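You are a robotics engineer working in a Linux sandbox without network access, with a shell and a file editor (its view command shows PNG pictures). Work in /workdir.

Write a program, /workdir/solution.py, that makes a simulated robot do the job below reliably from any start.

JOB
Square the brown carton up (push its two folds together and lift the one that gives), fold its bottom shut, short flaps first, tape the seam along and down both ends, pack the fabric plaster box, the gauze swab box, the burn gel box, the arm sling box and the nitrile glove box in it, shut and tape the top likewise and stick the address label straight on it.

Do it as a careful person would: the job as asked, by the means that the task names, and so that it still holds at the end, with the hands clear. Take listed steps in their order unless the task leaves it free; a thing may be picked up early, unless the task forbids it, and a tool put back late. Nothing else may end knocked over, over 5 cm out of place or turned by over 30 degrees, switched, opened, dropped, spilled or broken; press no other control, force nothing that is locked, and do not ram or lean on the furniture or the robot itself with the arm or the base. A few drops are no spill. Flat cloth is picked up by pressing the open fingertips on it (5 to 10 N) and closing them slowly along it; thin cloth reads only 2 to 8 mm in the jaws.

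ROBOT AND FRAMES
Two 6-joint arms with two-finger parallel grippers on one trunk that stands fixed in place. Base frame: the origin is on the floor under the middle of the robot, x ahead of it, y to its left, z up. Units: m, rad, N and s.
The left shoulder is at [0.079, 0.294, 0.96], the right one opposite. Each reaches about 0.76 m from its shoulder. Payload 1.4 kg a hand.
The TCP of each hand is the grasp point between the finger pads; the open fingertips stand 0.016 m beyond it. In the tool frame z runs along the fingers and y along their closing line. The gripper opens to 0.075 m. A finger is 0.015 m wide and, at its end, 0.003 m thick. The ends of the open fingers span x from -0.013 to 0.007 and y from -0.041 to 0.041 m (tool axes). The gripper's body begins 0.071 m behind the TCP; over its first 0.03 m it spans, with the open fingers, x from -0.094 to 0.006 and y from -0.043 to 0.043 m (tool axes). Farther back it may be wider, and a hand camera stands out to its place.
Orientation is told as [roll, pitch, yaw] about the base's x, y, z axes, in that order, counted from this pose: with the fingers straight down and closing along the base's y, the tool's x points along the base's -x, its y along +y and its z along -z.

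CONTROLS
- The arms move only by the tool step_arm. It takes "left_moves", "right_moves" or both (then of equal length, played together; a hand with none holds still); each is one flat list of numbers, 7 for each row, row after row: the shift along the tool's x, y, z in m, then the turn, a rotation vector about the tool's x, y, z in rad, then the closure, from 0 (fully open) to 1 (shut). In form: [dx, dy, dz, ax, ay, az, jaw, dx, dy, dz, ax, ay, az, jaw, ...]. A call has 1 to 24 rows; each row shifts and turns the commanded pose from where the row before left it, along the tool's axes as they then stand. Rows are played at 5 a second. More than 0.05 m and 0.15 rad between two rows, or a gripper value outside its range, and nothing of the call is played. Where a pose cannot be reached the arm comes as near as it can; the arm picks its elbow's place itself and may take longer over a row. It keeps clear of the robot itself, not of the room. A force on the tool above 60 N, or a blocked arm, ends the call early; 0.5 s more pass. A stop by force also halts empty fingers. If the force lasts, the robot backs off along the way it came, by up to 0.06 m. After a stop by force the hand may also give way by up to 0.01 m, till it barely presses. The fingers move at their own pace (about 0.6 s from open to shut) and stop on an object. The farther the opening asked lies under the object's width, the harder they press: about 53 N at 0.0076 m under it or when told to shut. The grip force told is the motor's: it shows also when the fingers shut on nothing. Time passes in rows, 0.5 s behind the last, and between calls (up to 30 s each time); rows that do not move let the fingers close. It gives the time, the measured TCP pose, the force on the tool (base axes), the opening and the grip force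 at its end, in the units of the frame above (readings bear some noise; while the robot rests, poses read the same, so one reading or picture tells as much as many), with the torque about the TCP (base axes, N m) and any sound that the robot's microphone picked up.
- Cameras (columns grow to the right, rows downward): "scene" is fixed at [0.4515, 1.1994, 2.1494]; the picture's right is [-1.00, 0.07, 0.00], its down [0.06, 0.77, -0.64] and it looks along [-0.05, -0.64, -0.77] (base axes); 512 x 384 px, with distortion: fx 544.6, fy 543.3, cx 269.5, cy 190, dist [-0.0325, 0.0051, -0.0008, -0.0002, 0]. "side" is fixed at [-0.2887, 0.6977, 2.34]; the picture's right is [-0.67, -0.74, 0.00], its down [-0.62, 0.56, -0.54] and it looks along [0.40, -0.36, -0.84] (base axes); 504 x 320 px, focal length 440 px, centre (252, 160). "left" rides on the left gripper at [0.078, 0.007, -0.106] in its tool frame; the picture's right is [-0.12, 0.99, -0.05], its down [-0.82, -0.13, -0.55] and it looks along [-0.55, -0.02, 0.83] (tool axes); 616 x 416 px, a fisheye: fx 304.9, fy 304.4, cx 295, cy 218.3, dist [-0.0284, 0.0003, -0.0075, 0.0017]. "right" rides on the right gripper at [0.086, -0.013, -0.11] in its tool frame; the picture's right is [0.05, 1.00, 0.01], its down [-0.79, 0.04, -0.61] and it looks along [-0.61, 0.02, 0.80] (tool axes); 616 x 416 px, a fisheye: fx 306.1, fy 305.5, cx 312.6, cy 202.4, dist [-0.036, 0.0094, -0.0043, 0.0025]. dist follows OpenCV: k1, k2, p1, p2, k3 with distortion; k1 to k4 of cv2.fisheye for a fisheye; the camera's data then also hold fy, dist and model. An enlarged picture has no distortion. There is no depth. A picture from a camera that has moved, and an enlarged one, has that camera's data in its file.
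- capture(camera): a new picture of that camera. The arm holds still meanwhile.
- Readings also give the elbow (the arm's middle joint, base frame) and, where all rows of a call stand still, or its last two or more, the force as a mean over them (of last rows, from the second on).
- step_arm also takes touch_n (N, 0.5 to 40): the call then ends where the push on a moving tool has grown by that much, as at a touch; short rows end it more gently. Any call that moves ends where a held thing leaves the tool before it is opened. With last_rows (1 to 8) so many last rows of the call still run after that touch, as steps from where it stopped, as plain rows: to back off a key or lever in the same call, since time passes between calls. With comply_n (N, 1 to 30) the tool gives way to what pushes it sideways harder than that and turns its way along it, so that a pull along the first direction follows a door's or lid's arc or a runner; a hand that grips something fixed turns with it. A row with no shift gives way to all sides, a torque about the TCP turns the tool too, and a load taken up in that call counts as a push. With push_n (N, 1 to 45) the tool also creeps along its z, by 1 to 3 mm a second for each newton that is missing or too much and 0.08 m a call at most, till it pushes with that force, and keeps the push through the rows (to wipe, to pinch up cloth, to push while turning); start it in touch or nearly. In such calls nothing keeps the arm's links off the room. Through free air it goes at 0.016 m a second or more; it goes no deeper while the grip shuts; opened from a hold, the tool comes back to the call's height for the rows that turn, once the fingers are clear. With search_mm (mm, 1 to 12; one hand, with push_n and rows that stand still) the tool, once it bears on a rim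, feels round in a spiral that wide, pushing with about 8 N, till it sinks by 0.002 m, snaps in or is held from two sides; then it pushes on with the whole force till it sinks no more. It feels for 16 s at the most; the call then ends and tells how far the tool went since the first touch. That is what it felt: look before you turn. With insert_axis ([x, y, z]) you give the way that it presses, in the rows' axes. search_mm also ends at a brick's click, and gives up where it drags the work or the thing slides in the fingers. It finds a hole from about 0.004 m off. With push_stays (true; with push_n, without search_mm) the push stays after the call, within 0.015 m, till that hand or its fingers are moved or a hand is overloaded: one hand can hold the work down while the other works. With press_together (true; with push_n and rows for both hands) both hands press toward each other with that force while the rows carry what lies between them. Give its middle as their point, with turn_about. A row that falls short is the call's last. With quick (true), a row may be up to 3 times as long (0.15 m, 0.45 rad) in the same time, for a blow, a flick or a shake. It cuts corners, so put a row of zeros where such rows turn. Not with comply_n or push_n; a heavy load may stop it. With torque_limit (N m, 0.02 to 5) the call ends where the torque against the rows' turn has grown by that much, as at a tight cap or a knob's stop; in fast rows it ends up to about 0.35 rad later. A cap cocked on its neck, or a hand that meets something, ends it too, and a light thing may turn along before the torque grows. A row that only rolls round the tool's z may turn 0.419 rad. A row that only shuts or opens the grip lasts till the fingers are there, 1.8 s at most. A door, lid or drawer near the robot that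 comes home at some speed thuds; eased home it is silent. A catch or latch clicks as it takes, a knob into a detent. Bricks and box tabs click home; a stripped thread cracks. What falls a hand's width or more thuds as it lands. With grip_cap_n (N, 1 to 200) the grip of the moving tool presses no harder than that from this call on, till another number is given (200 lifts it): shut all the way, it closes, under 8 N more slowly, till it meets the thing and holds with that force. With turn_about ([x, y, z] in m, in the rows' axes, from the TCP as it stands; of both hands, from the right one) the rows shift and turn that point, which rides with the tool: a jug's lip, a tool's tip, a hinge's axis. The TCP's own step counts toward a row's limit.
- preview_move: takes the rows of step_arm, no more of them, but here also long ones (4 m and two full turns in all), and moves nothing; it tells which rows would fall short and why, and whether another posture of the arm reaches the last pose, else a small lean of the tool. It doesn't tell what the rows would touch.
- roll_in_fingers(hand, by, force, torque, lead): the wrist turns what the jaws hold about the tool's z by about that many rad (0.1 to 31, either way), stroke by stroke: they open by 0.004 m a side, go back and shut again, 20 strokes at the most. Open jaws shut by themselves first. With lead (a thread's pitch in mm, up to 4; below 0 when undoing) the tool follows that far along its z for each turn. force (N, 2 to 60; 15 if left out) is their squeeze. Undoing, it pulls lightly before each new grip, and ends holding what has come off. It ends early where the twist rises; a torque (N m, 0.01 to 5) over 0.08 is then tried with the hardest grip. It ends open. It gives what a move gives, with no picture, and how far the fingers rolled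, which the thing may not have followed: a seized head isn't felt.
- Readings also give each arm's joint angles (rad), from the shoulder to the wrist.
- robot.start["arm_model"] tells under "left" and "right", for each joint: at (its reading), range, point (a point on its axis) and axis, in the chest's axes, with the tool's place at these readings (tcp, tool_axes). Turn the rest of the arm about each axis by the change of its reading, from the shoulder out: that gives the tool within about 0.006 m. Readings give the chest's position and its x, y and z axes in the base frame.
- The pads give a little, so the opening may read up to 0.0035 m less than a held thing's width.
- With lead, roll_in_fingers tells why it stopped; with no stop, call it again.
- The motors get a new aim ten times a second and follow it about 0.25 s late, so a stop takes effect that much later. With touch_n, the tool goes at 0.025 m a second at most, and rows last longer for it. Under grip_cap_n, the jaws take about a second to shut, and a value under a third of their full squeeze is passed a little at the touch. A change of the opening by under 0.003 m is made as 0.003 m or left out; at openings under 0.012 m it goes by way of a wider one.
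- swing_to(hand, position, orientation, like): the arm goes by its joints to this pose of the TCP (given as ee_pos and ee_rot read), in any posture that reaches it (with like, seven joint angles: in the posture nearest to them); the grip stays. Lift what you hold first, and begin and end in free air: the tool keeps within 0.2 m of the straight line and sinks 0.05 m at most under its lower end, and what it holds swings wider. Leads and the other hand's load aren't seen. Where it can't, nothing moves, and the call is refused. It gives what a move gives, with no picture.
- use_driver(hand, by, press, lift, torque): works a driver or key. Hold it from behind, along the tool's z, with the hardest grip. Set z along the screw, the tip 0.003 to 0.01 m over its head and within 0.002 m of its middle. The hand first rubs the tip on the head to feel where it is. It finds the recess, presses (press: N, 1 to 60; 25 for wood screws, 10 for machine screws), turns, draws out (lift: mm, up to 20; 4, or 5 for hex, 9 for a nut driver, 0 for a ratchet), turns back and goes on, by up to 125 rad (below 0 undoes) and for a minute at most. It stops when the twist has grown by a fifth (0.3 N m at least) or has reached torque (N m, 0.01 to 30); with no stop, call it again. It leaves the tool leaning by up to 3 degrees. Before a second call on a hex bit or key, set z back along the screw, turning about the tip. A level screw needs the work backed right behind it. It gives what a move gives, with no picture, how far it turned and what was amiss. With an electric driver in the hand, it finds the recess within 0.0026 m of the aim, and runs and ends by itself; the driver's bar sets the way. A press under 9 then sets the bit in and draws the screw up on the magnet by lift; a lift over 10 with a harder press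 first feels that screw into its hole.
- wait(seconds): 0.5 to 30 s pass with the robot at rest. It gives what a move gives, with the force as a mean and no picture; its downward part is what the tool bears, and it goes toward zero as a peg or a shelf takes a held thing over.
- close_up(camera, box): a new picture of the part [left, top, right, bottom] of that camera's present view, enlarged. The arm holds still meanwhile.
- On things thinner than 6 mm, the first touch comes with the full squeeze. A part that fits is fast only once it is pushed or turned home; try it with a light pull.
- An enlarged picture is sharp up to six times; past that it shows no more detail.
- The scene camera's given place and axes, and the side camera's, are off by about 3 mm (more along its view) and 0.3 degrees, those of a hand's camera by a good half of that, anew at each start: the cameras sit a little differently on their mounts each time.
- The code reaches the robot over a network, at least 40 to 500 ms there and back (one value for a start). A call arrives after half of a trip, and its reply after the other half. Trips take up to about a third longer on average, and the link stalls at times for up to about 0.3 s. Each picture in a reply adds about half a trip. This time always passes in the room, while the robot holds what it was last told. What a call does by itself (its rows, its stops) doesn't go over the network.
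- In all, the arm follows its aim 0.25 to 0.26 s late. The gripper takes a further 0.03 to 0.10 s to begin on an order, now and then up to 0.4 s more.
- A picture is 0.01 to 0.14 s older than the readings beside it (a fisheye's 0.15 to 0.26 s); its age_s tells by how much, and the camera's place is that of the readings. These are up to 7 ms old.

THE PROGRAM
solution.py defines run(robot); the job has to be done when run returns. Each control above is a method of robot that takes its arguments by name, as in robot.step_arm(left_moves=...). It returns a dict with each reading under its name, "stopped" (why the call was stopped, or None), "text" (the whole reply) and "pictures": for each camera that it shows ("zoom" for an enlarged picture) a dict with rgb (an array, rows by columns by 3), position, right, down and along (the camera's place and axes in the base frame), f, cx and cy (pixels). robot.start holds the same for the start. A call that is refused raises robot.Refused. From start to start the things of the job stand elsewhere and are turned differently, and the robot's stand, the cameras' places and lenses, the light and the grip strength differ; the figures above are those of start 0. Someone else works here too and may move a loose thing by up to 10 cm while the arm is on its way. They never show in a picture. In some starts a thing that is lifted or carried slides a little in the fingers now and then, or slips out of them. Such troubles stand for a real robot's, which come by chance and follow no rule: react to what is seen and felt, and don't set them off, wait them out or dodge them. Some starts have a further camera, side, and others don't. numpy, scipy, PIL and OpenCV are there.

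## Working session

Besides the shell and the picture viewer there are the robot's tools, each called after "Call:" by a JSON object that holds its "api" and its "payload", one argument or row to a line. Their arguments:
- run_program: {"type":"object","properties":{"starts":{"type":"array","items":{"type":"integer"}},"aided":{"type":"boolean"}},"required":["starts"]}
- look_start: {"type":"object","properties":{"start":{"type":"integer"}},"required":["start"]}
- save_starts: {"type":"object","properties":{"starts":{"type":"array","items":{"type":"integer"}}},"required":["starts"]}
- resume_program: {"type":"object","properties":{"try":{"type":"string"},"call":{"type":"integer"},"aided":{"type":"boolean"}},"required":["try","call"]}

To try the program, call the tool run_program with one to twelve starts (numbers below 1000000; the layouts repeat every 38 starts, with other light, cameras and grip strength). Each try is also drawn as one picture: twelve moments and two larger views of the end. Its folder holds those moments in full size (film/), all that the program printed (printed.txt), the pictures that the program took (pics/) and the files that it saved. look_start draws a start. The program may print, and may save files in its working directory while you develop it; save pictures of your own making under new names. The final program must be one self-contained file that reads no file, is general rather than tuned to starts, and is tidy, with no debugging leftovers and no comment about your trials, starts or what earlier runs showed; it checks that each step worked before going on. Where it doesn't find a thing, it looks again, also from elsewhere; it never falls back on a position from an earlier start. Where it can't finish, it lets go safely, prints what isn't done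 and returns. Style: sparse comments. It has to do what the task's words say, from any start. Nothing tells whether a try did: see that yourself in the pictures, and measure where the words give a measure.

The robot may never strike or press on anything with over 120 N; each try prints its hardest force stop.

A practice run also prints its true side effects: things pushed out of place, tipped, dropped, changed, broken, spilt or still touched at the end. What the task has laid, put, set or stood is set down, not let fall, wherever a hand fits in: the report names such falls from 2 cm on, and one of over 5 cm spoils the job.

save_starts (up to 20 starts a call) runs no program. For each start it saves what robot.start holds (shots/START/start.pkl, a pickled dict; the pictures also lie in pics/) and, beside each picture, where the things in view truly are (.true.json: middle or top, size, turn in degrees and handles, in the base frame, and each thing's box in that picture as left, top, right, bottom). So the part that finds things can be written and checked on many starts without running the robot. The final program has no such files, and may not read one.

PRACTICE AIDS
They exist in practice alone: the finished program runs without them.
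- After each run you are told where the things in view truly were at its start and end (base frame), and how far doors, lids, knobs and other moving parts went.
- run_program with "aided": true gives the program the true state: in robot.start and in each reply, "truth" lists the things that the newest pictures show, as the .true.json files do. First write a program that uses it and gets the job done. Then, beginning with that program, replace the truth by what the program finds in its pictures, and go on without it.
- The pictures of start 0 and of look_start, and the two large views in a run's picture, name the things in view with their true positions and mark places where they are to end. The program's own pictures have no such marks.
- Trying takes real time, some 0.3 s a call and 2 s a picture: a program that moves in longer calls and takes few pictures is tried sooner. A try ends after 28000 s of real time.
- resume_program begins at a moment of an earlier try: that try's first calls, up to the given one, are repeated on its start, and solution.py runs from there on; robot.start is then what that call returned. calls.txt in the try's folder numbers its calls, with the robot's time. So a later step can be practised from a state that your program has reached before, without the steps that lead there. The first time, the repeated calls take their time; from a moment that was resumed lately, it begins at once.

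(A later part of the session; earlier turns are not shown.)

```bash
cd /workdir; cat src/65_flaps.py; cat src/60_carton.py
```

```text
# ---------------------------------------------------------------- flaps

SHANK = vec(-0.008, 0, -0.004)
STRADDLE = 0.06
SHORT_STEPS = np.linspace(0, 1, 11)
FAR_FOLDS, NEAR_FOLDS = rad(vec(0, 15, 30, 45, 55, 63, 70)), rad(np.arange(0, 91, 10))


def dipped(direction, dip):
    return direction * np.cos(dip) - Z * np.sin(dip)


def short_flap_way(hand, mouth, room, neighbours, last=rad(135)):
    """Aims that fold a short flap far past flat, since it springs back. The fingers straddle its edge, so that a pad bears on it."""
    name = getattr(mouth, hand.name)
    folds = np.interp(SHORT_STEPS, (0, 1), (mouth.fold(name) - rad(10), last))
    # An open tube tends back toward flat, which jams the flaps; fingers that start nearer its folds and move across keep it square.
    skews = np.clip(0.055 * (rad(94) - mouth.carton.shear), 0, 0.008) * (mouth.end == BOTTOM) * np.interp(SHORT_STEPS, (0.1, 0.4), (1, 0))
    flaps, inward = [mouth.folded(fold).flap(name, mouth.end)[0] for fold in folds], -mouth.folded(FLAT).wall(name)[0][:3, 1]
    dips, leans, twists = np.array(list(product(np.arange(0.6, 2.2, 0.15), np.arange(-1.05, 1.06, 0.15), np.arange(-2, 3) / 4))).T
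    axes = turn(Z, twists) @ turn(inward, leans) @ turn(np.cross(Z, inward), dips) @ aim(inward, np.cross(Z, inward))
    holds = touching((0, 0, 0), axes, (0, -STRADDLE / 2, 0.016))[:, None] @ pose(axes=turn(Z, (0, np.pi)))
    stations = []
    for flap, fold, skew, neighbour in zip(flaps, folds, skews, neighbours):
        tip_first = (dips < max(fold, 1.4)) & (axes[:, :, 2] @ flap[:3, 1] < -np.cos(1.1 + max(1.2 - fold, 0)))
        spot = at(flap, (-skew, CARD / 2, np.interp(fold, (1.3, 2.1), (0.06, 0.044)))) - 0.012 * mouth.out
        T = shifted(holds[tip_first & (np.abs(twists) <= max(fold / 2, 0))].reshape(-1, 4, 4), spot)
        stations.append((T, [*room, *TRUNK, neighbour, *eased(mouth.folded(fold).blocks(), 0.008)]))
    way = feasible(*best_way(hand, stations, STRADDLE), "fold the short flaps")
    return [Aim(T, STRADDLE, -3.5 * (step > 0) * flap[:3, 1]) for T, flap, step in zip(way, flaps, SHORT_STEPS)]


def half_space(hand, mouth):
    return [Block(pose(mouth.place(0.1 * hand.side, 0, 0.25), aim(Z, mouth.along)), (0.2, 0.28, 0.42))] * len(SHORT_STEPS)


def short_flap_ways(rig, mouth, room):
    """Both hands' aims that fold both short flaps at once, so that the carton stays put."""
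    left, right = rig.hands
    way = short_flap_way(right, mouth, room, half_space(left, mouth))
    return {left: short_flap_way(left, mouth, room, [right.obstacle(goal.T, STRADDLE) for goal in way]), right: way}


def braced_ways(hand, other, mouth, room):
    """Both hands' aims that fold one short flap, while the other hand's fingertips back the opposite wall."""
    way, inward = short_flap_way(hand, mouth, room, half_space(other, mouth), rad(105)), hand.side * mouth.along
    T = touching(mouth.place(up=-0.02) - (HALF + 0.007) * inward, facing(dipped(inward, 0.7), 0.7))
    costs = unease(other, T, room + TRUNK + mouth.carton.blocks(*WALLS, slack=0.004), 0)
    T = feasible(T[costs.argmin()], costs.min(), "back the carton")
    return {hand: way, other: [Aim(shifted(T, 0.005 * (step > 0) * inward), 0, max(-0.7 * goal.push @ inward, 0) * inward)
                               for goal, step in zip(way, SHORT_STEPS)]}


def press_short_flaps(rig, bench, ways):
    mouth = Mouth(bench.carton)
    for hand, way in ways.items():
        hover(rig, hand, way[0].T, bench.room(), way[0].gap, way=Z)
    seen = bench.confirm(mouth.carton).T @ inv(mouth.carton.T)
    ways = {hand: [replace(goal, T=seen @ goal.T) for goal in way] for hand, way in ways.items()}
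    for hand, way in ways.items():
        reach(rig, hand, way[0].T, bench.room(), way[0].gap, way=Z)
    done = rig.lead({hand: way[1:] for hand, way in ways.items()}, 3, lag=0.03)
    rig.call("wait", seconds=10)
    rig.move({hand: [goal.T for goal in way[done:2:-1] + way[2:3]] for hand, way in ways.items()}, 0.06)
    bench.note(mouth.folded(1.3))
    for hand in rig.hands:
        withdraw(rig, hand, bench.room() + [Block(mouth.ground(), 2 * vec(HALF_WIDTH, LENGTH, mouth.middle[2] + 0.06 - bench.table))], way=Z)
    stand_clear(rig, bench)
    bench.find(mouth.folded(1.35), mouth.folded(0.7), spread=mouth.doubt(0.01, 0.14))


def fold_short_flaps(rig, bench, ground, end):
    """A flap that is far behind the other is first brought up alone, or the carton would slide away."""
    for _ in range(3):
        stand(rig, bench, ground, end)
        mouth, room = Mouth(bench.carton), bench.room(Carton)
        behind, ahead = sorted(rig.hands, key=lambda hand: mouth.fold(getattr(mouth, hand.name)))
        alone = mouth.fold(getattr(mouth, behind.name)) < min(mouth.fold(getattr(mouth, ahead.name)) - 0.25, 0.8)
        press_short_flaps(rig, bench, braced_ways(behind, ahead, mouth, room) if alone else short_flap_ways(rig, mouth, room))
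        if min(bench.gauge(mouth.flaps("left", "right"))) > (1.1 if end == BOTTOM else 0.9):
            return
    raise Failed("a short flap does not stay folded")


def edge_way(hand, mouth, folds, obstacles, askew=0.36):
    """Aims that bear the near flap down with the fingers lying across its edge."""
    stations = []
    for fold in folds:
        carton = mouth.folded(FLAT, fold, 0.8)
        edge = at(carton.flap(mouth.near, mouth.end)[0], FLAP * Z)
        T = touching(edge + 0.05 * Z, facing(dipped(mouth.out, max(fold - 0.7, 0)), askew), SHANK)
        for _ in range(8):
            T = shifted(T, -clearance(placed(T, tool_balls(0)), [carton.panels()[mouth.near, mouth.end]])[:, None] * Z)
        stations.append((T, obstacles + TRUNK + carton.blocks(*mouth.flaps(mouth.near), slack=0.01)))
    way = feasible(*best_way(hand, stations, 0, room=0.01), "fold the near flap")
    leans = np.maximum(0.38 - folds / 3, 0)
    forces = np.minimum(0.35, folds - folds[0]) / (FLAP * np.sin(folds + leans))
    return [Aim(T, 0, force * dipped(mouth.out, FLAT - lean), SHANK) for T, lean, force in zip(way, leans, forces)]


def over_short_flaps(mouth, up):
    """The right hand's pose with its tips over one short flap, its heel over the other and its wrist away from the far flap."""
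    axes = turn(mouth.along, rad(-10)) @ turn(Z, rad(-9)) @ aim(dipped(mouth.along, rad(51)), Z)
    return touching(mouth.place(0.06, -0.005, up), axes, (-0.006, 0, 0.016))


def far_holds(mouth, flap):
    return pinches(at(flap, 0.058 * Z) + 0.095 * mouth.along, flap[:3, 1], 0.06)


def far_flap_way(rig, mouth, room):
    """Poses of the left hand as it folds the far flap in a pinch, beside the right hand."""
    left, right = rig.hands
    folds = np.maximum(FAR_FOLDS, mouth.fold(mouth.far))
    swept = [mouth.folded(FLAT, 0, fold).panels()[mouth.far, mouth.end] for fold in FAR_FOLDS[:3]]
    holding = np.array([over_short_flaps(mouth, up) for up in (-0.007, 0.05)])
    feasible(None, unease(right, holding, room + TRUNK + swept, 0).max(), "hold the short flaps")
    flaps = mouth.carton.flap(mouth.far, mouth.end, folds)[0]
    holds = inv(flaps[0]) @ far_holds(mouth, flaps[0])
    costs = np.array([unease(left, flap @ holds, [*room, *TRUNK, right.obstacle(over_short_flaps(mouth, 0.07 * (fold > 0.8)), 0),
                                                  *mouth.folded(1.8, 0, fold).blocks(*mouth.flaps(mouth.far))], CARD)
                      for flap, fold in zip(flaps, folds)])
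    k = np.argmin(costs[:5].sum(axis=0) + np.minimum(costs[5:], 8).sum(axis=0))
    return feasible(flaps @ holds[k], costs[:5, k].max(), "take hold of the far flap")[costs[:, k] < 100]


def check_flaps(rig, mouth, room):
    """Raises NoRoom unless the flaps can be folded where the carton stands. Returns the left hand's hold on the far flap."""
    wedged = Mouth(Mouth(mouth.folded(FLAT)).folded(0, 0, 0))
    hold = far_flap_way(rig, wedged, room)[3]
    edge_way(rig.right, wedged, NEAR_FOLDS[::3], room + [rig.left.obstacle(hold, CARD)])
    short_flap_ways(rig, Mouth(mouth.folded(0, 0, 0)), room)
    return hold


def fold_near_flap(rig, bench, way):
    """The left hand bears the far flap down on the short flaps, so that they let the near flap pass."""
    left, right = rig.hands
    mouth = Mouth(bench.carton)
    plan = right, mouth, NEAR_FOLDS, bench.room(Carton) + [left.obstacle()]
    aims = edge_way(*plan) if passes(edge_way, *plan) else edge_way(*plan, 0.6)
    aims += aims[-1:]
    reach(rig, right, shifted(aims[0].T, 0.012 * Z), bench.room(), 0, way=Z)
    rig.go(left, *[Aim(T, 0, -5 * Z) for T in way], speed=0.05, spin=0.3)
    holds = [way[-1]] * 4 + [between(way[-1], way[0], 0.5)] + [way[0]] * len(aims)
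    rig.lead({right: aims, left: [Aim(T, 0, -4 * Z - goal.push * (0.6, 0.6, 0)) for T, goal in zip(holds, aims)]}, 3)
    rig.go(left, way[0])
    rig.call("wait", seconds=4)
    rig.go(right, *[goal.T for goal in aims[:3:-1]], shifted(aims[4].T, 0.03 * Z), speed=0.05)
    folded = bench.note(mouth.folded(FLAT, 0.85, 0.8))
    make_way(rig, right, bench.room() + mouth.carton.blocks())
    bench.note(bench.glance(folded, spread=mouth.doubt(0.006, 0.1)) or folded)
    bench.gauge(mouth.flaps(mouth.near))


def fold_long_flaps(rig, bench, ground, by_way_of):
    """The right hand keeps the short flaps down till the far flap has passed over them. Then the carton is drawn to a level frame."""
    left, right = rig.hands
    if not passes(far_flap_way, rig, Mouth(bench.carton), bench.room(Carton)):
        stand(rig, bench, by_way_of, Mouth(bench.carton).end)
    mouth = Mouth(bench.carton)
    way = far_flap_way(rig, mouth, bench.room(Carton))
    hover(rig, left, way[0], bench.room(), 0.05)
    bench.confirm(mouth.carton)
    reach(rig, left, way[0], bench.room(), 0.05)
    pinch_card(rig, left)
    if max(mouth.fold(mouth.near), mouth.fold(mouth.far)) < 0.5:
        reach(rig, right, over_short_flaps(mouth, 0.035), bench.room(), 0, way=Z)
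        rig.go(right, Aim(over_short_flaps(mouth, -0.007), 0, -1.5 * Z), speed=0.04)
    rig.go(left, *[Aim(T, 0, -3 * Z) for T in way[1:4]], speed=0.05, spin=0.3)
    begun = bench.note(mouth.folded(FLAT, mouth.fold(mouth.near), 0.8))
    withdraw(rig, right, bench.room(), way=Z)
    bench.note(bench.glance(begun, spread=mouth.doubt(0.005, 0.08)) or begun)
    for _ in range(3):
        if Mouth(bench.carton).fold(mouth.near) < 0.62:
            fold_near_flap(rig, bench, way[3:])
    if Mouth(bench.carton).fold(mouth.near) < 0.45:
        raise Failed("the near flap does not stay folded")
    draw_along(rig, bench, ground, 0.58 * FAR_FOLDS[len(way) - 1])


def draw_along(rig, bench, ground, far):
    """Draw the carton to a level frame by its far flap and let that spring back to an angle."""
    mouth, left = Mouth(bench.carton), rig.left
    drag = between(mouth.ground(), ground, np.linspace(0.2, 1, 5)) @ inv(mouth.ground()) @ left.T
    rig.go(left, *drag[left.joints(drag)[1] > 0.02], speed=0.06, spin=0.3)
    rig.settle(left, 0.003)
    rig.grip(left, 0.025)
    mouth = Mouth(mouth.moved_to(ground))
    bench.note(mouth.folded(1.45, 0.85, far))
    withdraw(rig, left, bench.room())
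    stand_clear(rig, bench)
    bench.find(bench.carton, spread=mouth.doubt(0.009, 0.14))
    if min(bench.gauge(mouth.flaps(mouth.near, mouth.far))) < 0.35:
        raise Failed("a long flap does not stay folded")


def draw_again(rig, bench, ground):
    mouth, left, room = Mouth(bench.carton), rig.left, bench.room(Carton) + TRUNK
    holds = far_holds(mouth, mouth.carton.flap(mouth.far, mouth.end)[0])
    costs = unease(left, holds, room + mouth.folded(1.8, 1.2).blocks(*mouth.flaps(mouth.far)), 0.03)
    costs += unease(left, ground @ inv(mouth.ground()) @ holds, room, CARD)
    hold = feasible(holds[costs.argmin()], costs.min(), "take hold of the far flap")
    hover(rig, left, hold, bench.room(), 0.03)
    bench.confirm(mouth.carton)
    reach(rig, left, hold, bench.room(), 0.03)
    pinch_card(rig, left)
    draw_along(rig, bench, ground, mouth.fold(mouth.far))


# ---------------------------------------------------------------- turning the carton

CLASP = 6.0
LEVEL_AXES = np.array([turn(Z, bearing) @ turn(Y, np.pi / 2 + dip) @ turn(Z, roll) for bearing, dip, roll
                       in product(np.arange(-2.4, 2.41, 0.12), (0, 0.09, 0.18), np.arange(24) * np.pi / 12)])


class Mouth:
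    """The upper end of a standing carton as the robot faces it: its walls' names, its middle and its axes."""

    def __init__(self, carton):
        self.end = TOP if carton.T[2, 2] > 0 else BOTTOM
        self.right, self.left = sorted(("left", "right"), key=lambda name: carton.wall(name)[0][:3, 1] @ (-0.5, 1, 0))
        self.along = unit(carton.T[:3, 0] * (1, 1, 0)) * (1 if self.left == "right" else -1)
        self.out = np.cross(self.along, Z)
        self.near, self.far = sorted(("front", "back"), key=lambda name: carton.wall(name)[0][:3, 1] @ self.out)
        self.middle = np.mean([carton.flap(name, self.end)[0][:3, 3] for name in (self.near, self.far)], axis=0) + CARD / 2 * Z
        self.carton = carton

    def place(self, along=0.0, out=0.0, up=0.0):
        return self.middle + along * self.along + out * self.out + up * Z

    def ground(self):
        """A level frame on the table under the carton, with x away from the robot."""
        return pose((*self.middle[:2], lowest(self.carton)), aim(Z, self.out))

    def moved_to(self, ground):
        return replace(self.carton, T=ground @ inv(self.ground()) @ self.carton.T)

    def fold(self, name):
        return self.carton.folds.get((name, self.end), 0.0)

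    def folded(self, short, *long):
        """The carton with its short flaps, which wedge it square, and, if given, its near and its far flap at these angles."""
        carton = self.carton.squared(np.interp(short, (0, 0.4, 0.8, 1.3), (1, 0.4, 0.17, 0.055)))
        return carton.folded(self.end, left=short, right=short, **dict(zip((self.near, self.far), long)))

    def flaps(self, *names):
        return [(name, self.end) for name in names or WALLS]

    def doubt(self, place, folds):
        return doubt(place, self.carton.play, *(folds, 0.02)[::-self.end])


def standing(carton, ground, end):
    """The carton stood on a level frame with that end up; what is now its upper wall faces the robot."""
    return resting(carton, ground @ pose(axes=aim(end * Z, end * Y * (-1 if carton.T[2, 1] < -0.5 else 1))), ground[2, 3])


def carton_balls(carton):
    """Balls along the carton's outermost edges."""
    return np.vstack([placed(T, string((-length / 2, 0, z), (length / 2, 0, z), 0.004, 6))
                      for T, length in (carton.flap(*flap) for flap in FLAPS) for z in (0, FLAP)])


def choose_ground(bench, balls, room, liking, check, what):
    """Find a level frame that has room for the balls and passes a check. Returns what the check gives for it."""
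    grounds = bench.places(rad(np.arange(-20, 71, 5)), 0.016)
    rim = np.c_[turn(Z, np.arange(12) * np.pi / 6) @ X * (HALF_WIDTH, HALF, 0), np.zeros(12)]
    margin = bench.margin(placed(grounds, rim)).min(axis=1).clip(None, 0.06)
    usable = (margin > 0.012) & (np.abs(grounds[:, 1, 3]) < 0.35) & (grounds[:, 0, 3] < 0.58)
    grounds = grounds[usable]
    clear = clearance(placed(grounds, balls), room[1:] + TRUNK, 0.06)
    cost = 6 * (1 - margin[usable] / 0.06) ** 2 + 8 * (1 - clear / 0.06) ** 2 + 100 * (clear < 0.009)
    grounds, cost = grounds[cost < 100], cost[cost < 100]
    cost += liking(grounds)
    for _ in range(min(np.sum(cost < 100), 60)):
        k = cost.argmin()
        try:
            return check(grounds[k])
        except NoRoom:
            cost += 3 * np.exp(-(effort(grounds, grounds[k]) / 0.04) ** 2)
            cost[k] = np.inf
    raise NoRoom("there is no room to " + what)


def effort(grounds, start):
    """How far a carton's ends have to go between level frames."""
    return norm((grounds - start)[..., :3, 3]) + 0.15 * norm((grounds - start)[..., :3, 0])


def clasp_way(hand, stages, spot, room):
    """Aims that press shut fingertips on an end wall from stage to stage. They hold only while the hand is about level."""
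    name, stations, pushes = max(("left", "right"), key=lambda wall: stages[0].wall(wall)[0][1, 1] * hand.side), [], []
    for stage in stages:
        wall = stage.panels()[name]
        pushes.append(-wall.T[:3, 1])
        axes = LEVEL_AXES[LEVEL_AXES[:, :, 2] @ pushes[-1] > 0.4]
        corners = np.where(axes.mT @ pushes[-1] > 0, (0.007, 0.003, 0.016), (-0.008, -0.003, 0.016))
        T = touching(at(wall.T, (stage.T[:3, :3] @ spot) @ wall.T[:3, :3] * (1, 0, 1) + CARD / 2 * Y), axes, corners)
        T = T[(hand.joints(T)[1] > 0.05) & (hand.joints(shifted(T, -0.015 * pushes[-1]))[1] > 0.03)]
        T = T[clearance(placed(T, tool_balls(0)), [wall]) > -0.0005]
        stations.append((T, room + TRUNK + stage.blocks(*WALLS)))
    way = feasible(*best_way(hand, stations, 0), "clasp the carton")
    return [Aim(T, 0, CLASP * push) for T, push in zip(way, pushes)]


def clasp_ways(rig, stages, spot, room):
    swept = clearance(np.array([carton_balls(stage) for stage in stages[1:]]), room[1:] + TRUNK)
    feasible(None, 100 * (swept.min() < 0.008), "move the carton")
    return {hand: clasp_way(hand, stages, spot, room) for hand in rig.hands}, stages[-1]


def clasp(rig, bench, ways, end):
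    """Move the carton between both hands; it can swing about the line between them."""
    start = bench.carton
    for hand, way in ways.items():
        reach(rig, hand, shifted(way[0].T, -0.015 * unit(way[0].push)), bench.room(), 0, way=Z - way[0].push)
    bench.confirm(start)
    rig.move({hand: [way[0].T, way[0]] for hand, way in ways.items()}, 0.04)
    rig.move({hand: way[1:] for hand, way in ways.items()}, 0.045, 0.3, rest=2)
    rig.move({hand: [way[-1].T, shifted(way[-1].T, -0.015 * unit(way[-1].push))] for hand, way in ways.items()}, 0.04)
    bench.note(end)
    for hand, way in ways.items():
        withdraw(rig, hand, bench.room(), way=Z - way[-1].push)
    stand_clear(rig, bench)
    bench.find(end, start, spread=doubt(0.01, start.play))


def near_side(carton):
    return -0.055 * Mouth(carton).out @ carton.T[:3, :3]


def swivel(rig, bench):
    """Push the standing carton's left end away till the right hand can get at its right end. Returns its mouth."""
    for room in ([], [], bench.room(Carton)):
        mouth = Mouth(bench.carton)
        if not passes(clasp_way, rig.right, [mouth.carton.varied(vec(0, 0, 0, 0 if room else 0.1))], near_side(mouth.carton), room):
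            shove(rig, bench, mouth.carton, mouth.place(0.085, -HALF_WIDTH - 0.014, -0.04), 0.075 * turn(Z, -0.15) @ mouth.out, 0, 0.9,
                  turned(mouth.carton.T, mouth.place(-0.1), Z, -0.33))
    return Mouth(bench.carton)


def tip_over(rig, bench, goal):
    """Lift the standing carton by its near side, so that it rolls on to its far wall, where it can be stood on the goal."""
    mouth, room = swivel(rig, bench), bench.room(Carton)
    carton, start, spot = mouth.carton, mouth.ground(), near_side(mouth.carton)
    rolled = [inv(start) @ resting(carton, turned(carton.T, at(carton.T, spot), mouth.along, angle), bench.table).T
              for angle in rad([0, 15, 32, 46, 70, 80, 90])]
    rolled = [shifted(T, vec(0.009 * k, 0, lift)) for k, (T, lift) in enumerate(zip(rolled, (0, 0, 0.005, 0.025, 0.04, 0.015, 0)))]

    def check(ground):
        stages = [replace(carton, T=between(start, ground, share) @ T) for share, T in zip((0, 0.05, 0.15, 0.4, 0.75, 1, 1), rolled)]
        rolling_way(rig, stages[-1], standing(stages[-1], goal, -mouth.end), room)
        return clasp_ways(rig, stages, spot, room)

    balls = carton_balls(replace(carton, T=rolled[-1]))
    clasp(rig, bench, *choose_ground(bench, balls, room, lambda grounds: 30 * effort(grounds, goal), check, "turn the carton over"))


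def rolling_way(rig, lying, upright, room):
    """A hand and poses that stand a lying carton up: pinch the upper flap, lift, and roll half a turn about the slanting fingers."""
    end, name = Mouth(upright).end, max(WALLS, key=lambda wall: lying.wall(wall)[0][2, 1])
    best = feasible((None, np.inf), 100 * (clearance(carton_balls(upright)[None], room[1:])[0] < -0.004), "stand the carton there")
    for hand, slant, flip in product(rig.hands[::-1], np.arange(-0.6, 0.61, 0.15), (0, np.pi)):
        hold = pose((0, 0, FLAP - 0.028), turn(Y, slant) @ DOWN @ turn(Z, flip))
        hold[2, 3] += 0.09 * max(hold[2, 0] - 0.25, 0)  # the flap's corner has to stay out of the fingers' roots
        held = placed(inv(lying.flap(name, end, -0.2)[0] @ hold), carton_balls(lying.folded(end, **{name: -0.2})))
        bends = np.arange(0.25, 1.0, 0.1)
        first, last = (carton.flap(name, end, -bends)[0] @ hold for carton in (lying, upright))
        open_ones = pose(at(lying.flap(name, end)[0], hold[:3, 3]), first[:, :3, :3])
        taking = unease(hand, first, room + TRUNK, 0.014) + unease(hand, open_ones, room + TRUNK, 0.06) + 4 * bends ** 2
        leaving = (unease(hand, last, room + TRUNK, 0.05) + 4 * bends ** 2)[:5]
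        before, ends = open_ones[taking.argmin()], (first[taking.argmin()], last[leaving.argmin()])
        total = 3 * slant ** 2 + taking.min() + leaving.min()
        if total > min(best[1], 100):
            continue
        axes = hand.tool(np.linspace(*hand.joints(np.array(ends))[0], 13))[:, :3, :3]
        places = np.linspace(ends[0][:3, 3], ends[1][:3, 3], 13)
        for back, clear in product((0, 0.04, 0.08), (0.04, 0.08, 0.11)):
            way = pose(places - back * unit(ends[0][:3, 2] * (1, 1, 0)), axes)
            way[:, 2, 3] += np.maximum(lowest(lying) + clear - placed(way, held)[..., 2].min(axis=1), 0)
            free = clearance(placed(way, held), room + TRUNK, 0.04).min()
            cost = total + unease(hand, way, room + TRUNK, 0).max() + 10 * (back + clear) + 10 * (1 - free / 0.04) ** 2
            best = min(best, ((hand, [before, ends[0], *way, ends[1]]), cost + 100 * (free < 0.01)), key=lambda plan: plan[1])
    return feasible(*best, "stand the carton up")


def stand_up(rig, bench, ground, end):
    lying = bench.carton
    upright = standing(lying, ground, end)
    hand, (before, *way) = rolling_way(rig, lying, upright, bench.room(Carton))
    hover(rig, hand, before, bench.room(), 0.06)
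    bench.confirm(lying)
    reach(rig, hand, before, bench.room(), 0.06)
    rig.go(hand, Aim(between(before, way[0], 0.5), 0.03), Aim(way[0], 0.014), speed=0.03)
    pinch_card(rig, hand, 30)
    rig.go(hand, *way[1:-1], shifted(way[-1], 0.014 * Z), speed=0.1, spin=0.5)
    bench.note(upright)
    set_down(rig, hand, 0.016)
    rig.grip(hand, 0.05)
    withdraw(rig, hand, bench.room())
    stand_clear(rig, bench)
    bench.find(upright, lying, spread=Mouth(upright).doubt(0.014, 0.1))


def pinch_card(rig, hand, force=200):
    if not 0.3 * CARD < rig.grip(hand, 0, force) < 2.5 * CARD:
        raise Failed("a flap was not gripped")


def slide(rig, bench, liking, avoided=(), check_mouth=None):
    """Slide the standing carton to a place that is liked, between both hands."""
    mouth, room = swivel(rig, bench), bench.room(Carton)
    start, spot = mouth.ground(), 0.028 * Z

    def check(ground):
        if check_mouth:
            check_mouth(Mouth(mouth.moved_to(ground)))
        return clasp_ways(rig, [mouth.moved_to(T) for T in between(start, ground, np.linspace(0, 1, 5))], spot, room)

    balls = carton_balls(mouth.moved_to(pose()))
    clasp(rig, bench, *choose_ground(bench, balls, [*room, *avoided], liking, check, "move the carton"))


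def stand(rig, bench, ground, end):
    """Get the carton to stand near a level frame, with that end up."""
    for _ in range(6):
        axis = bench.carton.T[:3, 2] * end
        if abs(axis[2]) < 0.7:
            stand_up(rig, bench, ground, end if axis[0] < 0 else -end)
        elif axis[2] < 0:
            tip_over(rig, bench, ground)
        elif passes(check_flaps, rig, Mouth(bench.carton), bench.room(Carton)):
            return
        else:
            slide(rig, bench, lambda grounds: 200 * effort(grounds, ground), (), partial(check_flaps, rig, room=bench.room(Carton)))
    raise Failed("the carton does not stand as it should")
```

```bash
cd /workdir; cat src/85_layout.py src/90_run.py; cat src/50_handling.py
```

```text
# ---------------------------------------------------------------- sharing out the table

def crowded(grounds, zone, things):
    """For each level frame, how many of the things lie in a zone that is built over it."""
    return sum(clearance(placed(inv(grounds) @ thing.T, thing.balls()), [zone]) < 0.004 for thing in things)


class Layout:
    """Where the carton is to stand for each piece of work, and where the gun lies meanwhile."""

    def __init__(self, rig, bench):
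        self.rig, self.bench = rig, bench
        self.fixed = bench.room(Carton, GUN, *BOXES)
        self.folding, self.taping = {}, {}
        bench.zones = {Carton.name: []}
        for end in (BOTTOM, TOP):
            mouth = Mouth(standing(Carton(pose()).sealed(BOTTOM) if end == TOP else Carton(pose()), pose(), end))
            self.taping[end] = self.place_taping(Mouth(mouth.folded(FLAT, FLAT, FLAT)))
            self.folding[end] = self.place_folding(mouth, self.taping[end])
        self.packing = Mouth(mouth.moved_to(self.folding[TOP]))
        bench.zones[Carton.name] += self.packing.carton.blocks()
        self.keep_squaring_free(self.place_squaring(self.fixed))
        if not passes(self.place_gun, [box for box in bench.boxes if grasp_costs(rig, box, box.T, bench.room(box)).min() < 100]):
            self.place_gun(bench.boxes)

    def place(self, balls, liking, check, reach):
        zone = Block(pose(), 2 * vec(HALF_WIDTH + 0.025, HALF + reach, 0.06))
        middle = self.bench.carton.folds_at().mean(axis=0)
        ground = choose_ground(self.bench, balls, self.fixed, lambda grounds: liking(grounds) + 8 * np.abs(grounds[:, 1, 3] - middle[1])
                               + crowded(grounds, zone, self.bench.boxes), check, "work on the carton")
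        self.bench.zones[Carton.name].append(replace(zone, T=ground))
        return ground

    def place_taping(self, mouth, most=3.5):
        left, right = self.rig.hands
        stations, askew = gun_stations(mouth), nudged(pose(), (-0.006, 0.006, 0, 0.06))

        def liking(grounds):
            T = grounds[:, None] @ np.array([*stations, askew @ stations[5]]) @ GUN.holds()[0][FOR_TAPING, None, None]
            near_trunk = np.minimum(unease(right, T[:, :, [5, -1]], TRUNK, 0.02, 0.02), (1e4, 5)).sum(axis=2)
            taping = (unease(right, T[:, :, :-1], [], None).max(axis=2) + near_trunk).min(axis=0)
            holding = unease(left, grounds @ touching(mouth.place(0.03, 0.01, 0.05), flap_holding_axes(mouth)), [], None)
            on_gun = crowded(grounds, Block(pose(), 2 * vec(HALF_WIDTH, HALF, 0.1)), [self.bench.gun]) * (mouth.end == TOP)
            yaw_lacks = rad(55) + 2 * (grounds[:, 1, 3] + 0.05) - np.arcsin(grounds[:, 1, 0])
            return taping + 2 * holding + 3 * on_gun + 8 * np.maximum(yaw_lacks, 0) + 100 * (yaw_lacks > 0.45)

        def check(ground):
            check_taping(self.rig, Mouth(mouth.moved_to(ground)), self.fixed, most)
            return ground

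        balls = np.vstack([carton_balls(mouth.carton), *placed(stations[[0, 5]], GUN.balls())])
        try:
            return self.place(balls, liking, check, 0.08 if mouth.end == TOP else 0.025)
        except NoRoom:
            return self.place_taping(feasible(mouth, 10 * most, "tape the carton"), 2 * most)

    def place_folding(self, mouth, taping, leeway=0.01):
        errors = np.array([nudged(pose(), error) for error in ((0, 0, 0, 0), (0.012, 0.012, 0, -0.1), (0.012, -0.012, 0, 0.1))])

        def liking(grounds):
            holding = unease(self.rig.right, grounds[:, None] @ errors @ over_short_flaps(mouth, 0.02), [], None)
            return holding[:, 0] + np.minimum(holding[:, 1:], 4).sum(axis=1) + 15 * effort(grounds, taping)

        def check(ground):
            check_flaps(self.rig, Mouth(mouth.moved_to(nudged(ground, leeway * vec(-1, -1, 0, 5)))), self.fixed)
            hold = check_flaps(self.rig, Mouth(mouth.moved_to(ground)), self.fixed)
            drag = between(ground, taping, (0.5, 1)) @ inv(ground) @ hold
            return feasible(ground, unease(self.rig.left, drag, self.fixed + TRUNK, CARD).max(), "draw the carton along")

        try:
            return self.place(carton_balls(mouth.carton), liking, check, 0.035)
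        except NoRoom:
            return self.place_folding(feasible(mouth, 100 * (not leeway), "fold the flaps"), taping, 0)

    def place_squaring(self, room):
        """The flat carton, shifted as little as will let it be squared and stood up."""
        flat = self.bench.carton
        for along, away in sorted(product((0, 0.03, 0.06, 0.09, -0.04, -0.08), (0, 0.03, 0.05, 0.08, -0.04)), key=lambda by: norm(vec(*by) - 0.01)):
            carton = replace(flat, T=flat.T @ pose((along, 0, away)))
            stages = opening_stages(replace(carton, T=carton.T @ pose((-0.004, 0, -0.006))))
            lying = replace(stages[-1], shear=FLAT)
            if (all(fold_way(hand, stages, room)[1] < 100 for hand in self.rig.hands)
                    and passes(rolling_way, self.rig, lying, standing(lying, self.folding[BOTTOM], BOTTOM), room)):
                return carton
        return flat

    def keep_squaring_free(self, flat):
        stages = opening_stages(flat)
        zones = eased(self.bench.carton.blocks() + flat.blocks(), -0.01)
        for hand in self.rig.hands:
            plans = [fold_way(hand, stages, room) for room in (self.bench.room(Carton, GUN), self.fixed)]
            way, _ = plans[0] if plans[0][-1] < plans[1][-1] + 1.5 else plans[1]
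            way.append(shifted(way[0], -0.01 * hand.side * flat.T[:3, 0]))
            zones.append(low_part(Cluster(np.vstack(placed(np.array(way), tool_balls(0)))), self.bench))
        self.bench.zones["squaring"] = zones

    def place_gun(self, loose):
        rig, bench, gun = self.rig, self.bench, self.bench.gun
        first = grasp_costs(rig, gun, gun.T, bench.room(GUN, Carton, *loose))
        place, _, cost = find_place(rig, bench, gun, first, TAPING_GRASPS, bench.room(GUN, *loose) + bench.kept_free(gun), loose)
        self.rest = feasible(place, cost, "turn the tape gun round")
        bench.zones[GUN.name] = eased(replace(gun, T=place).blocks(), -0.012) + [replace(gun, T=place).finger_room]

    def make_room(self):
        """Move the boxes that are in the way or would be out of reach behind the carton, as far as they can be moved now."""
        rig, bench = self.rig, self.bench
        for _, name in product(range(3), [box.name for box in bench.boxes]):
            box = bench.things[name]
            if lies_in(box, bench.kept_free(box)) or grasp_costs(rig, box, box.T, self.fixed + self.packing.carton.blocks()).min() > 100:
                then = np.min([packing_costs(rig, box, self.packing, slot, {})[1].min(axis=0) for slot in open_slots({})], axis=0)
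                passes(put_aside, rig, bench, box, np.minimum(then, then.min() + 5))

    def square_up(self):
        rig, bench = self.rig, self.bench
        if bench.carton.shear < rad(10):
            flat = self.place_squaring(self.fixed + bench.gun.blocks())
            self.keep_squaring_free(flat)
            self.make_room()
            shift_flat(rig, bench, flat.T[:3, 3])
        square(rig, bench)
        del bench.zones["squaring"]

    def ready_gun(self):
        """Lay the gun out of the way, turned so that it can be taken for taping."""
        rig, bench = self.rig, self.bench
        self.make_room()
        if lies_in(replace(GUN, T=self.rest), bench.others(GUN)):
            self.place_gun([])
        bring(rig, bench, GUN, self.rest[None], grasp_costs(rig, GUN, self.rest[None], bench.room(GUN)))

    def make_room_to_turn(self):
        self.make_room()
        if lies_in(self.bench.gun, self.bench.kept_free(GUN)):
            passes(self.ready_gun)

    def return_gun(self):
        rig, bench, home = self.rig, self.bench, self.bench.homes[GUN.name]
        offs = np.array(list(product((0, -0.014, 0.014), (0, -0.014, 0.014), (0,), (0, -0.2, 0.2))))
        places = np.array([nudged(home, off) for off in offs])
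        bench.zones = {}
        for _ in range(3):
            costs = grasp_costs(rig, GUN, places, bench.room(GUN)) + norm(offs * (100, 100, 0, 7))[:, None, None]
            costs[clearance(placed(places, GUN.balls()), bench.others(GUN)) < 0.008] = 1e4
            if costs.min() < 100:
                return bring(rig, bench, GUN, places, costs)
            bench.find(bench.carton)
            start = swivel(rig, bench).ground()
            needed = eased(replace(GUN, T=home).blocks(), -0.01) + [Block(home @ pose(-0.1 * X), vec(0.2, 0.13, 0.2))]
            slide(rig, bench, lambda grounds: 25 * effort(grounds, start), needed)
        raise Failed("the tape gun's place is not free")


# ---------------------------------------------------------------- the job

def steps_of(rig, bench, layout):
    """The job's steps, each with its words."""
    def shutting(end, word):
        return [("fold the %s's short flaps" % word, lambda: fold_short_flaps(rig, bench, layout.folding[end], end)),
                ("fold the %s's long flaps" % word, lambda: fold_long_flaps(rig, bench, layout.taping[end], layout.folding[end])),
                ("tape the " + word, lambda: tape_seam(rig, bench, layout.taping[end], layout.folding[end]))]

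    return [("make room", layout.make_room), ("lay the tape gun ready", layout.ready_gun),
            ("square the carton", layout.square_up), ("make room", layout.make_room),
            ("stand the carton up", lambda: stand(rig, bench, layout.folding[BOTTOM], BOTTOM)), *shutting(BOTTOM, "bottom"),
            ("make room", layout.make_room_to_turn), ("turn the carton over", lambda: stand(rig, bench, layout.folding[TOP], TOP)),
            *[("pack the boxes", lambda: pack_one(rig, bench))] * len(BOXES), *shutting(TOP, "top"),
            *[("stick the label on", partial(step, rig, bench)) for step in (take_label, stick_label, press_label)],
            ("put the tape gun back", layout.return_gun), ("take the hands away", lambda: stand_clear(rig, bench))]


def persist(rig, bench, step):
    """Do a step; after a mishap let go, look at the table again and try anew, with smaller margins where room was lacking."""
    mishaps = balks = bench.slack = 0
    while True:
        TRUNK[:] = eased(TRUNK, -0.006 * balks - TRUNK[0].slack)
        try:
            if mishaps:
                bench.review()
            return step()
        except Failed as trouble:
            mishaps += 0.5 if isinstance(trouble, Moved) else 1
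            balks += isinstance(trouble, Balked)
            bench.slack += 0.003 * isinstance(trouble, NoRoom)
            print("trouble:", trouble)
            let_go(rig, bench)
            if mishaps >= 5:
                raise


def run(robot):
    rig, undone = Rig(robot), ["the whole job"]
    try:
        bench = Bench(rig, *survey(rig))
        persist(rig, bench, lambda: bring_within_reach(rig, bench))
        steps = steps_of(rig, bench, Layout(rig, bench))
        undone = [words for words, _ in steps]
        for _, step in steps:
            persist(rig, bench, step)
            undone.pop(0)
        print("The job is done.")
    except (Failed, robot.Refused) as trouble:
        print("Stopped, because %s. Not done: %s." % (trouble, ", ".join(dict.fromkeys(undone))))


# ---------------------------------------------------------------- taking and laying

HANDY = 14.0


def least(costs):
    return np.unravel_index(costs.argmin(), costs.shape)


def lies_in(thing, zones):
    return clearance(placed(thing.T[None], thing.balls()), zones)[0] < 0.004


def grasp_costs(rig, thing, places, room, gap=None):
    """Costs by place, hand and hold. The first obstacle is what the thing rests on."""
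    holds, dislike = thing.holds()
    obstacles = room and eased(room[:1], 0.01) + room[1:] + TRUNK
    return np.stack([unease(hand, places[..., None, :, :] @ holds, obstacles, gap or thing.opening) + dislike
                     for hand in rig.hands], axis=-2)


def find_place(rig, bench, thing, first, then, room, shunned=()):
    """Where to lay a thing, given what each grasp costs before and after. Returns the place, the grasp and the cost."""
    places = bench.places(np.arange(-thing.half_turn, thing.half_turn, np.pi / 12)) @ pose((thing.T[2, 3] - bench.table) * Z)
    balls = placed(places, thing.balls())
    clear = clearance(balls, room[1:], 0.04)
    margin = bench.margin(balls[:, balls[0, :, 2] - balls[0, :, 3] < bench.table + 0.005]).min(axis=1)
    cost = 4 * (1 - clear / 0.04) ** 2 + 3 * norm((places - thing.T)[:, :3, 3]) + 3 * (margin < 0.03)
    cost += 80 * np.maximum(0.27 - places[:, 0, 3], 0) + sum(2.0 * (clearance(balls, other.blocks()) < 0.02) for other in shunned)
    fit_ones = (clear > 0.012) & (bench.margin(places[:, :3, 3]) > 0.04) & (margin > 0)
    if not fit_ones.any():
        return thing.T, None, np.inf
    places, cost = places[fit_ones], cost[fit_ones]
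    for obstacles, most, chance in (([], 300, 3), (room, 1, 0)):
        grasps = grasp_costs(rig, thing, places, obstacles)
        total = cost + (grasps + first).min(axis=(1, 2)) + (grasps + then).min(axis=(1, 2))
        keep = np.argsort(total + chance * np.random.default_rng(0).random(len(total)))[:most]
        places, cost = places[keep], cost[keep]
    return places[0], least(grasps[keep[0]] + first), total.min()


def take(rig, bench, thing, grasp):
    hand, hold = rig.hands[grasp[0]], thing.holds()[0][grasp[1]]
    make_way(rig, rig.other(hand), bench.room())
    hover(rig, hand, thing.T @ hold, bench.room(), thing.opening, way=Z)
    thing = bench.confirm(thing)
    way = hover(rig, hand, thing.T @ hold, bench.room(), thing.opening, way=Z)
    for part in (way[:-2], way[-2:]):
        rig.go(hand, *part, speed=0.07)
        rig.settle(hand, 0.002)
    gap = rig.grip(hand, 0) if thing.mass else rig.grip_gently(hand, thing.size[1])
    if abs(gap + 0.001 - thing.size[1]) > 0.006:
        bench.lost.add(thing.name)
        raise Failed("the %s was not gripped" % thing.name)
    hand.carry(thing, hold)
    rig.go(hand, shifted(hand.goal.T, 0.015 * Z), speed=0.04)
    withdraw(rig, hand, bench.room(), way=Z)
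    if thing.mass:
        rig.go(hand, shifted(hand.goal.T, 0.015 * Z), speed=0.05, rest=2)
        hand.load = (np.clip(hand.weigh(hand.load[1]), 0.6 * thing.mass, 1.5 * thing.mass), hand.load[1])
    return hand


def set_down(rig, hand, most):
    """Lower what the hand holds till it bears, and ease the pressure."""
    start, free = hand.goal.T, np.clip(hand.miss[2], -0.004, 0.002)
    for down in np.arange(0.004, most + 0.001, 0.004):
        if hand.miss[2] < free - 0.005:
            break
        rig.go(hand, shifted(start, -down * Z), speed=0.02)
    hand.carry()
    rig.go(hand, shifted(hand.goal.T, -hand.miss), speed=0.04, rest=2)


def lay(rig, bench, hand, place):
    thing, room = replace(hand.thing, T=place), bench.room()
    hover(rig, hand, place @ hand.hold, room, way=Z)
    bench.see_held(hand)
    reach(rig, hand, shifted(place, 0.005 * Z) @ hand.hold, room, way=Z)
    if hand.miss[2] < -0.032:
        raise Failed("something keeps the %s from its place" % thing.name)
    set_down(rig, hand, 0.02)
    bench.note(thing)
    rig.grip(hand, min(hand.gap + (0.03 if thing.mass else 0.011), OPEN_WIDTH))
    withdraw(rig, hand, bench.room(), way=Z)


def shove(rig, bench, thing, spot, step, down, lean, outcome=None):
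    """Set shut fingertips on a spot, pressing down with a force, and take the thing a step along the table."""
    moved, room = replace(thing, T=shifted(thing.T, step) if outcome is None else outcome), bench.room(thing)
    stations = [(touching(place, clinging(lean)), eased(room[:1] + state.blocks(), 0.008) + room[1:] + eased(TRUNK, -0.012))
                for place, state in ((spot, thing), (spot + step, moved))]
    way, cost, hand = min(((*best_way(hand, stations, 0, steady=20), hand) for hand in rig.hands), key=lambda plan: plan[1])
    start, end = feasible(way, cost, "reach the " + thing.name)
    make_way(rig, rig.other(hand), bench.room())
    reach(rig, hand, shifted(start, 0.025 * Z), bench.room(), 0, way=Z)
    bench.confirm(thing)
    rig.go(hand, start, Aim(start, 0, -down * Z), Aim(end, 0, down * (unit(step) / 2 - Z)), shifted(end, 0.004 * Z), speed=0.04)
    bench.note(moved)
    withdraw(rig, hand, bench.room(), way=Z)
    return bench.seek(moved)


def draw_nearer(rig, bench, thing):
    """Slide a thing to where it is reached more easily, hooking over its far edge or else pressing on its top."""
    way = min(((hand.base - thing.top) * (1, 1, 0) for hand in rig.hands), key=norm)
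    steps = turn(Z, vec(0, 0.4, -0.4, 0.8, -0.8)) @ unit(way if norm(way) > 0.33 else X) * vec(0.1, 0.07, 0.04)[:, None, None]
    steps = steps.reshape(-1, 3)
    swept = np.concatenate([placed(shifted(thing.T, share * steps), thing.balls()) for share in (0.5, 1)], axis=1)

    def costs():
        clear = clearance(swept, bench.others(thing) + [bench.gun.finger_room] * isinstance(thing, Box), 0.02)
        taking = grasp_costs(rig, thing, shifted(thing.T, steps), bench.room(thing)).min(axis=(1, 2))
        return np.minimum(taking, 10) + 200 * (0.02 - clear) + 20 * (clear < 0) + 20 * norm(steps - steps[0])

    lane = [Cluster(swept[0] + (0, 0, 0, 0.025))]
    for other in bench.boxes:
        if other.name != thing.name and lies_in(other, lane) and costs().min() >= 10:
            passes(relay, rig, bench, other, (0, bench.kept_free(other) + lane + [bench.gun.finger_room]))
    step = steps[costs().argmin()]
    far_edge = 0.5 / np.max(np.abs(unit(step) @ thing.T[:3, :3]) / thing.size)
    for back, lean in [(far_edge + 0.01, 1.15)] * isinstance(thing, Box) + [(0.22 * thing.size[1], 0.7), (0, 0.7), (0, 1.15)]:
        if passes(shove, rig, bench, thing, thing.top - back * unit(step), step, 4 + 14 * thing.mass, lean):
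            return
    raise NoRoom("the %s is out of reach" % thing.name)


def bring_within_reach(rig, bench):
    for _ in range(3):
        for box in bench.boxes:
            if grasp_costs(rig, box, box.T, [bench.top]).min() > 100:
                passes(draw_nearer, rig, bench, box)


def relay(rig, bench, thing, *options):
    """Lay a thing on a free place. Each option tells the next grasp's costs and what else to avoid; the first that can be had counts."""
    first = grasp_costs(rig, thing, thing.T, bench.room(thing))
    for then, avoided in options:
        place, grasp, cost = find_place(rig, bench, thing, first, then, bench.room(thing) + avoided)
        if cost < 100:
            return lay(rig, bench, take(rig, bench, thing, grasp), place)
    raise NoRoom("there is no room to move the " + thing.name)


def free_up(rig, bench, thing):
    """Move a neighbour that keeps the hands from a thing, or else draw the thing out."""
    for other in (*bench.boxes, bench.gun):
        costs = grasp_costs(rig, thing, thing.T, bench.room(thing, other))
        hand, hold = least(costs)
        needed = rig.hands[hand].obstacle(thing.T @ thing.holds()[0][hold], OPEN_WIDTH)
        if costs.min() < 100 and passes(relay, rig, bench, other, (0, bench.kept_free(other) + [low_part(needed, bench)])):
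            return
    draw_nearer(rig, bench, thing)


def low_part(cluster, bench):
    return Cluster(cluster.balls[cluster.balls[:, 2] - cluster.balls[:, 3] < bench.table + 0.065] + (0, 0, 0, 0.008))


def put_aside(rig, bench, thing, then, briefly=False):
    """Get a thing out of the way and fit for the next grasp, if need be by passing it to the other hand."""
    first = grasp_costs(rig, thing, thing.T, bench.room(thing)).min(axis=1, keepdims=True)
    if first.min() > 100:
        free_up(rig, bench, thing)
    else:
        relay(rig, bench, thing, (then, bench.kept_free(thing)), *briefly * [(then, [])], (1e4 * (first < 100), []))


def fetch(rig, bench, thing, then):
    """Take a thing with a grasp that costs little afterwards, laying it down in between if need be. Returns the grasp."""
    for limit in (HANDY, 100, 100, 100, 100):
        thing = bench.things[thing.name]
        total = grasp_costs(rig, thing, thing.T, bench.room(thing)) + then
        if total.min() < min(limit + then.min(), 100):
            take(rig, bench, thing, least(total))
            return least(total)
        put_aside(rig, bench, thing, then, True)
    raise Failed("the %s cannot be taken as needed" % thing.name)


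def bring(rig, bench, thing, places, costs):
    """Bring a thing to one of the places, whose costs are given by place, hand and hold."""
    hand, hold = fetch(rig, bench, thing, feasible(costs.min(axis=0), costs.min(), "lay down the " + thing.name))
    lay(rig, bench, rig.hands[hand], places[costs[:, hand, hold].argmin()])


def put_back(rig, bench, hand, then=0):
    """Lay what a hand holds where it came from or, if that will not do, on the nearest free place."""
    thing, room = hand.thing, bench.room() + bench.kept_free(hand.thing)
    first = np.full((2, len(thing.holds()[0])), 1e4)
    first[rig.hands.index(hand), norm((thing.holds()[0] - hand.hold).reshape(-1, 16)).argmin()] = 0
    if lies_in(thing, room[1:]) or np.min(grasp_costs(rig, thing, thing.T, bench.room()) + first) > 100:
        place, _, cost = find_place(rig, bench, thing, first, then, room)
        if cost < 100:
            return lay(rig, bench, hand, place)
    return lay(rig, bench, hand, thing.T)


def stand_clear(rig, bench):
    passes(make_way, rig, rig.right, bench.room())
    for hand in rig.hands:
        make_way(rig, hand, bench.room())


def let_go(rig, bench):
    """Take both hands off the work and park them. Only the label, which would stick anywhere, stays in hand."""
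    def loosen(hand):
        if hand.emptied:
            bench.note(replace(hand.thing, T=shifted(hand.thing.T, (hand.T - hand.thing.T)[:3, 3] * (1, 1, 0))))
            bench.lost.add(hand.thing.name)
            hand.carry()
        if not hand.thing and hand.busy:
            rig.grip(hand, min(hand.gap + 0.03, OPEN_WIDTH))
        withdraw(rig, hand, bench.room() + [rig.other(hand).obstacle()], way=Z if hand.thing else 0.3 * Z - hand.T[:3, 2])

    def park(hand):
        if isinstance(hand.thing, (Box, Gun)):
            bench.see_held(hand)
            put_back(rig, bench, hand)
        make_way(rig, hand, bench.room())

    passes(rig.move, {hand: [hand.T] for hand in rig.hands}, 0.04, but=Failed)
    for _ in range(3):
        hands = sorted(rig.hands, key=lambda hand: hand.thing is not None)
        if all([passes(step, hand, but=Failed) for step, hand in product((loosen, park), hands)]):
            return
```

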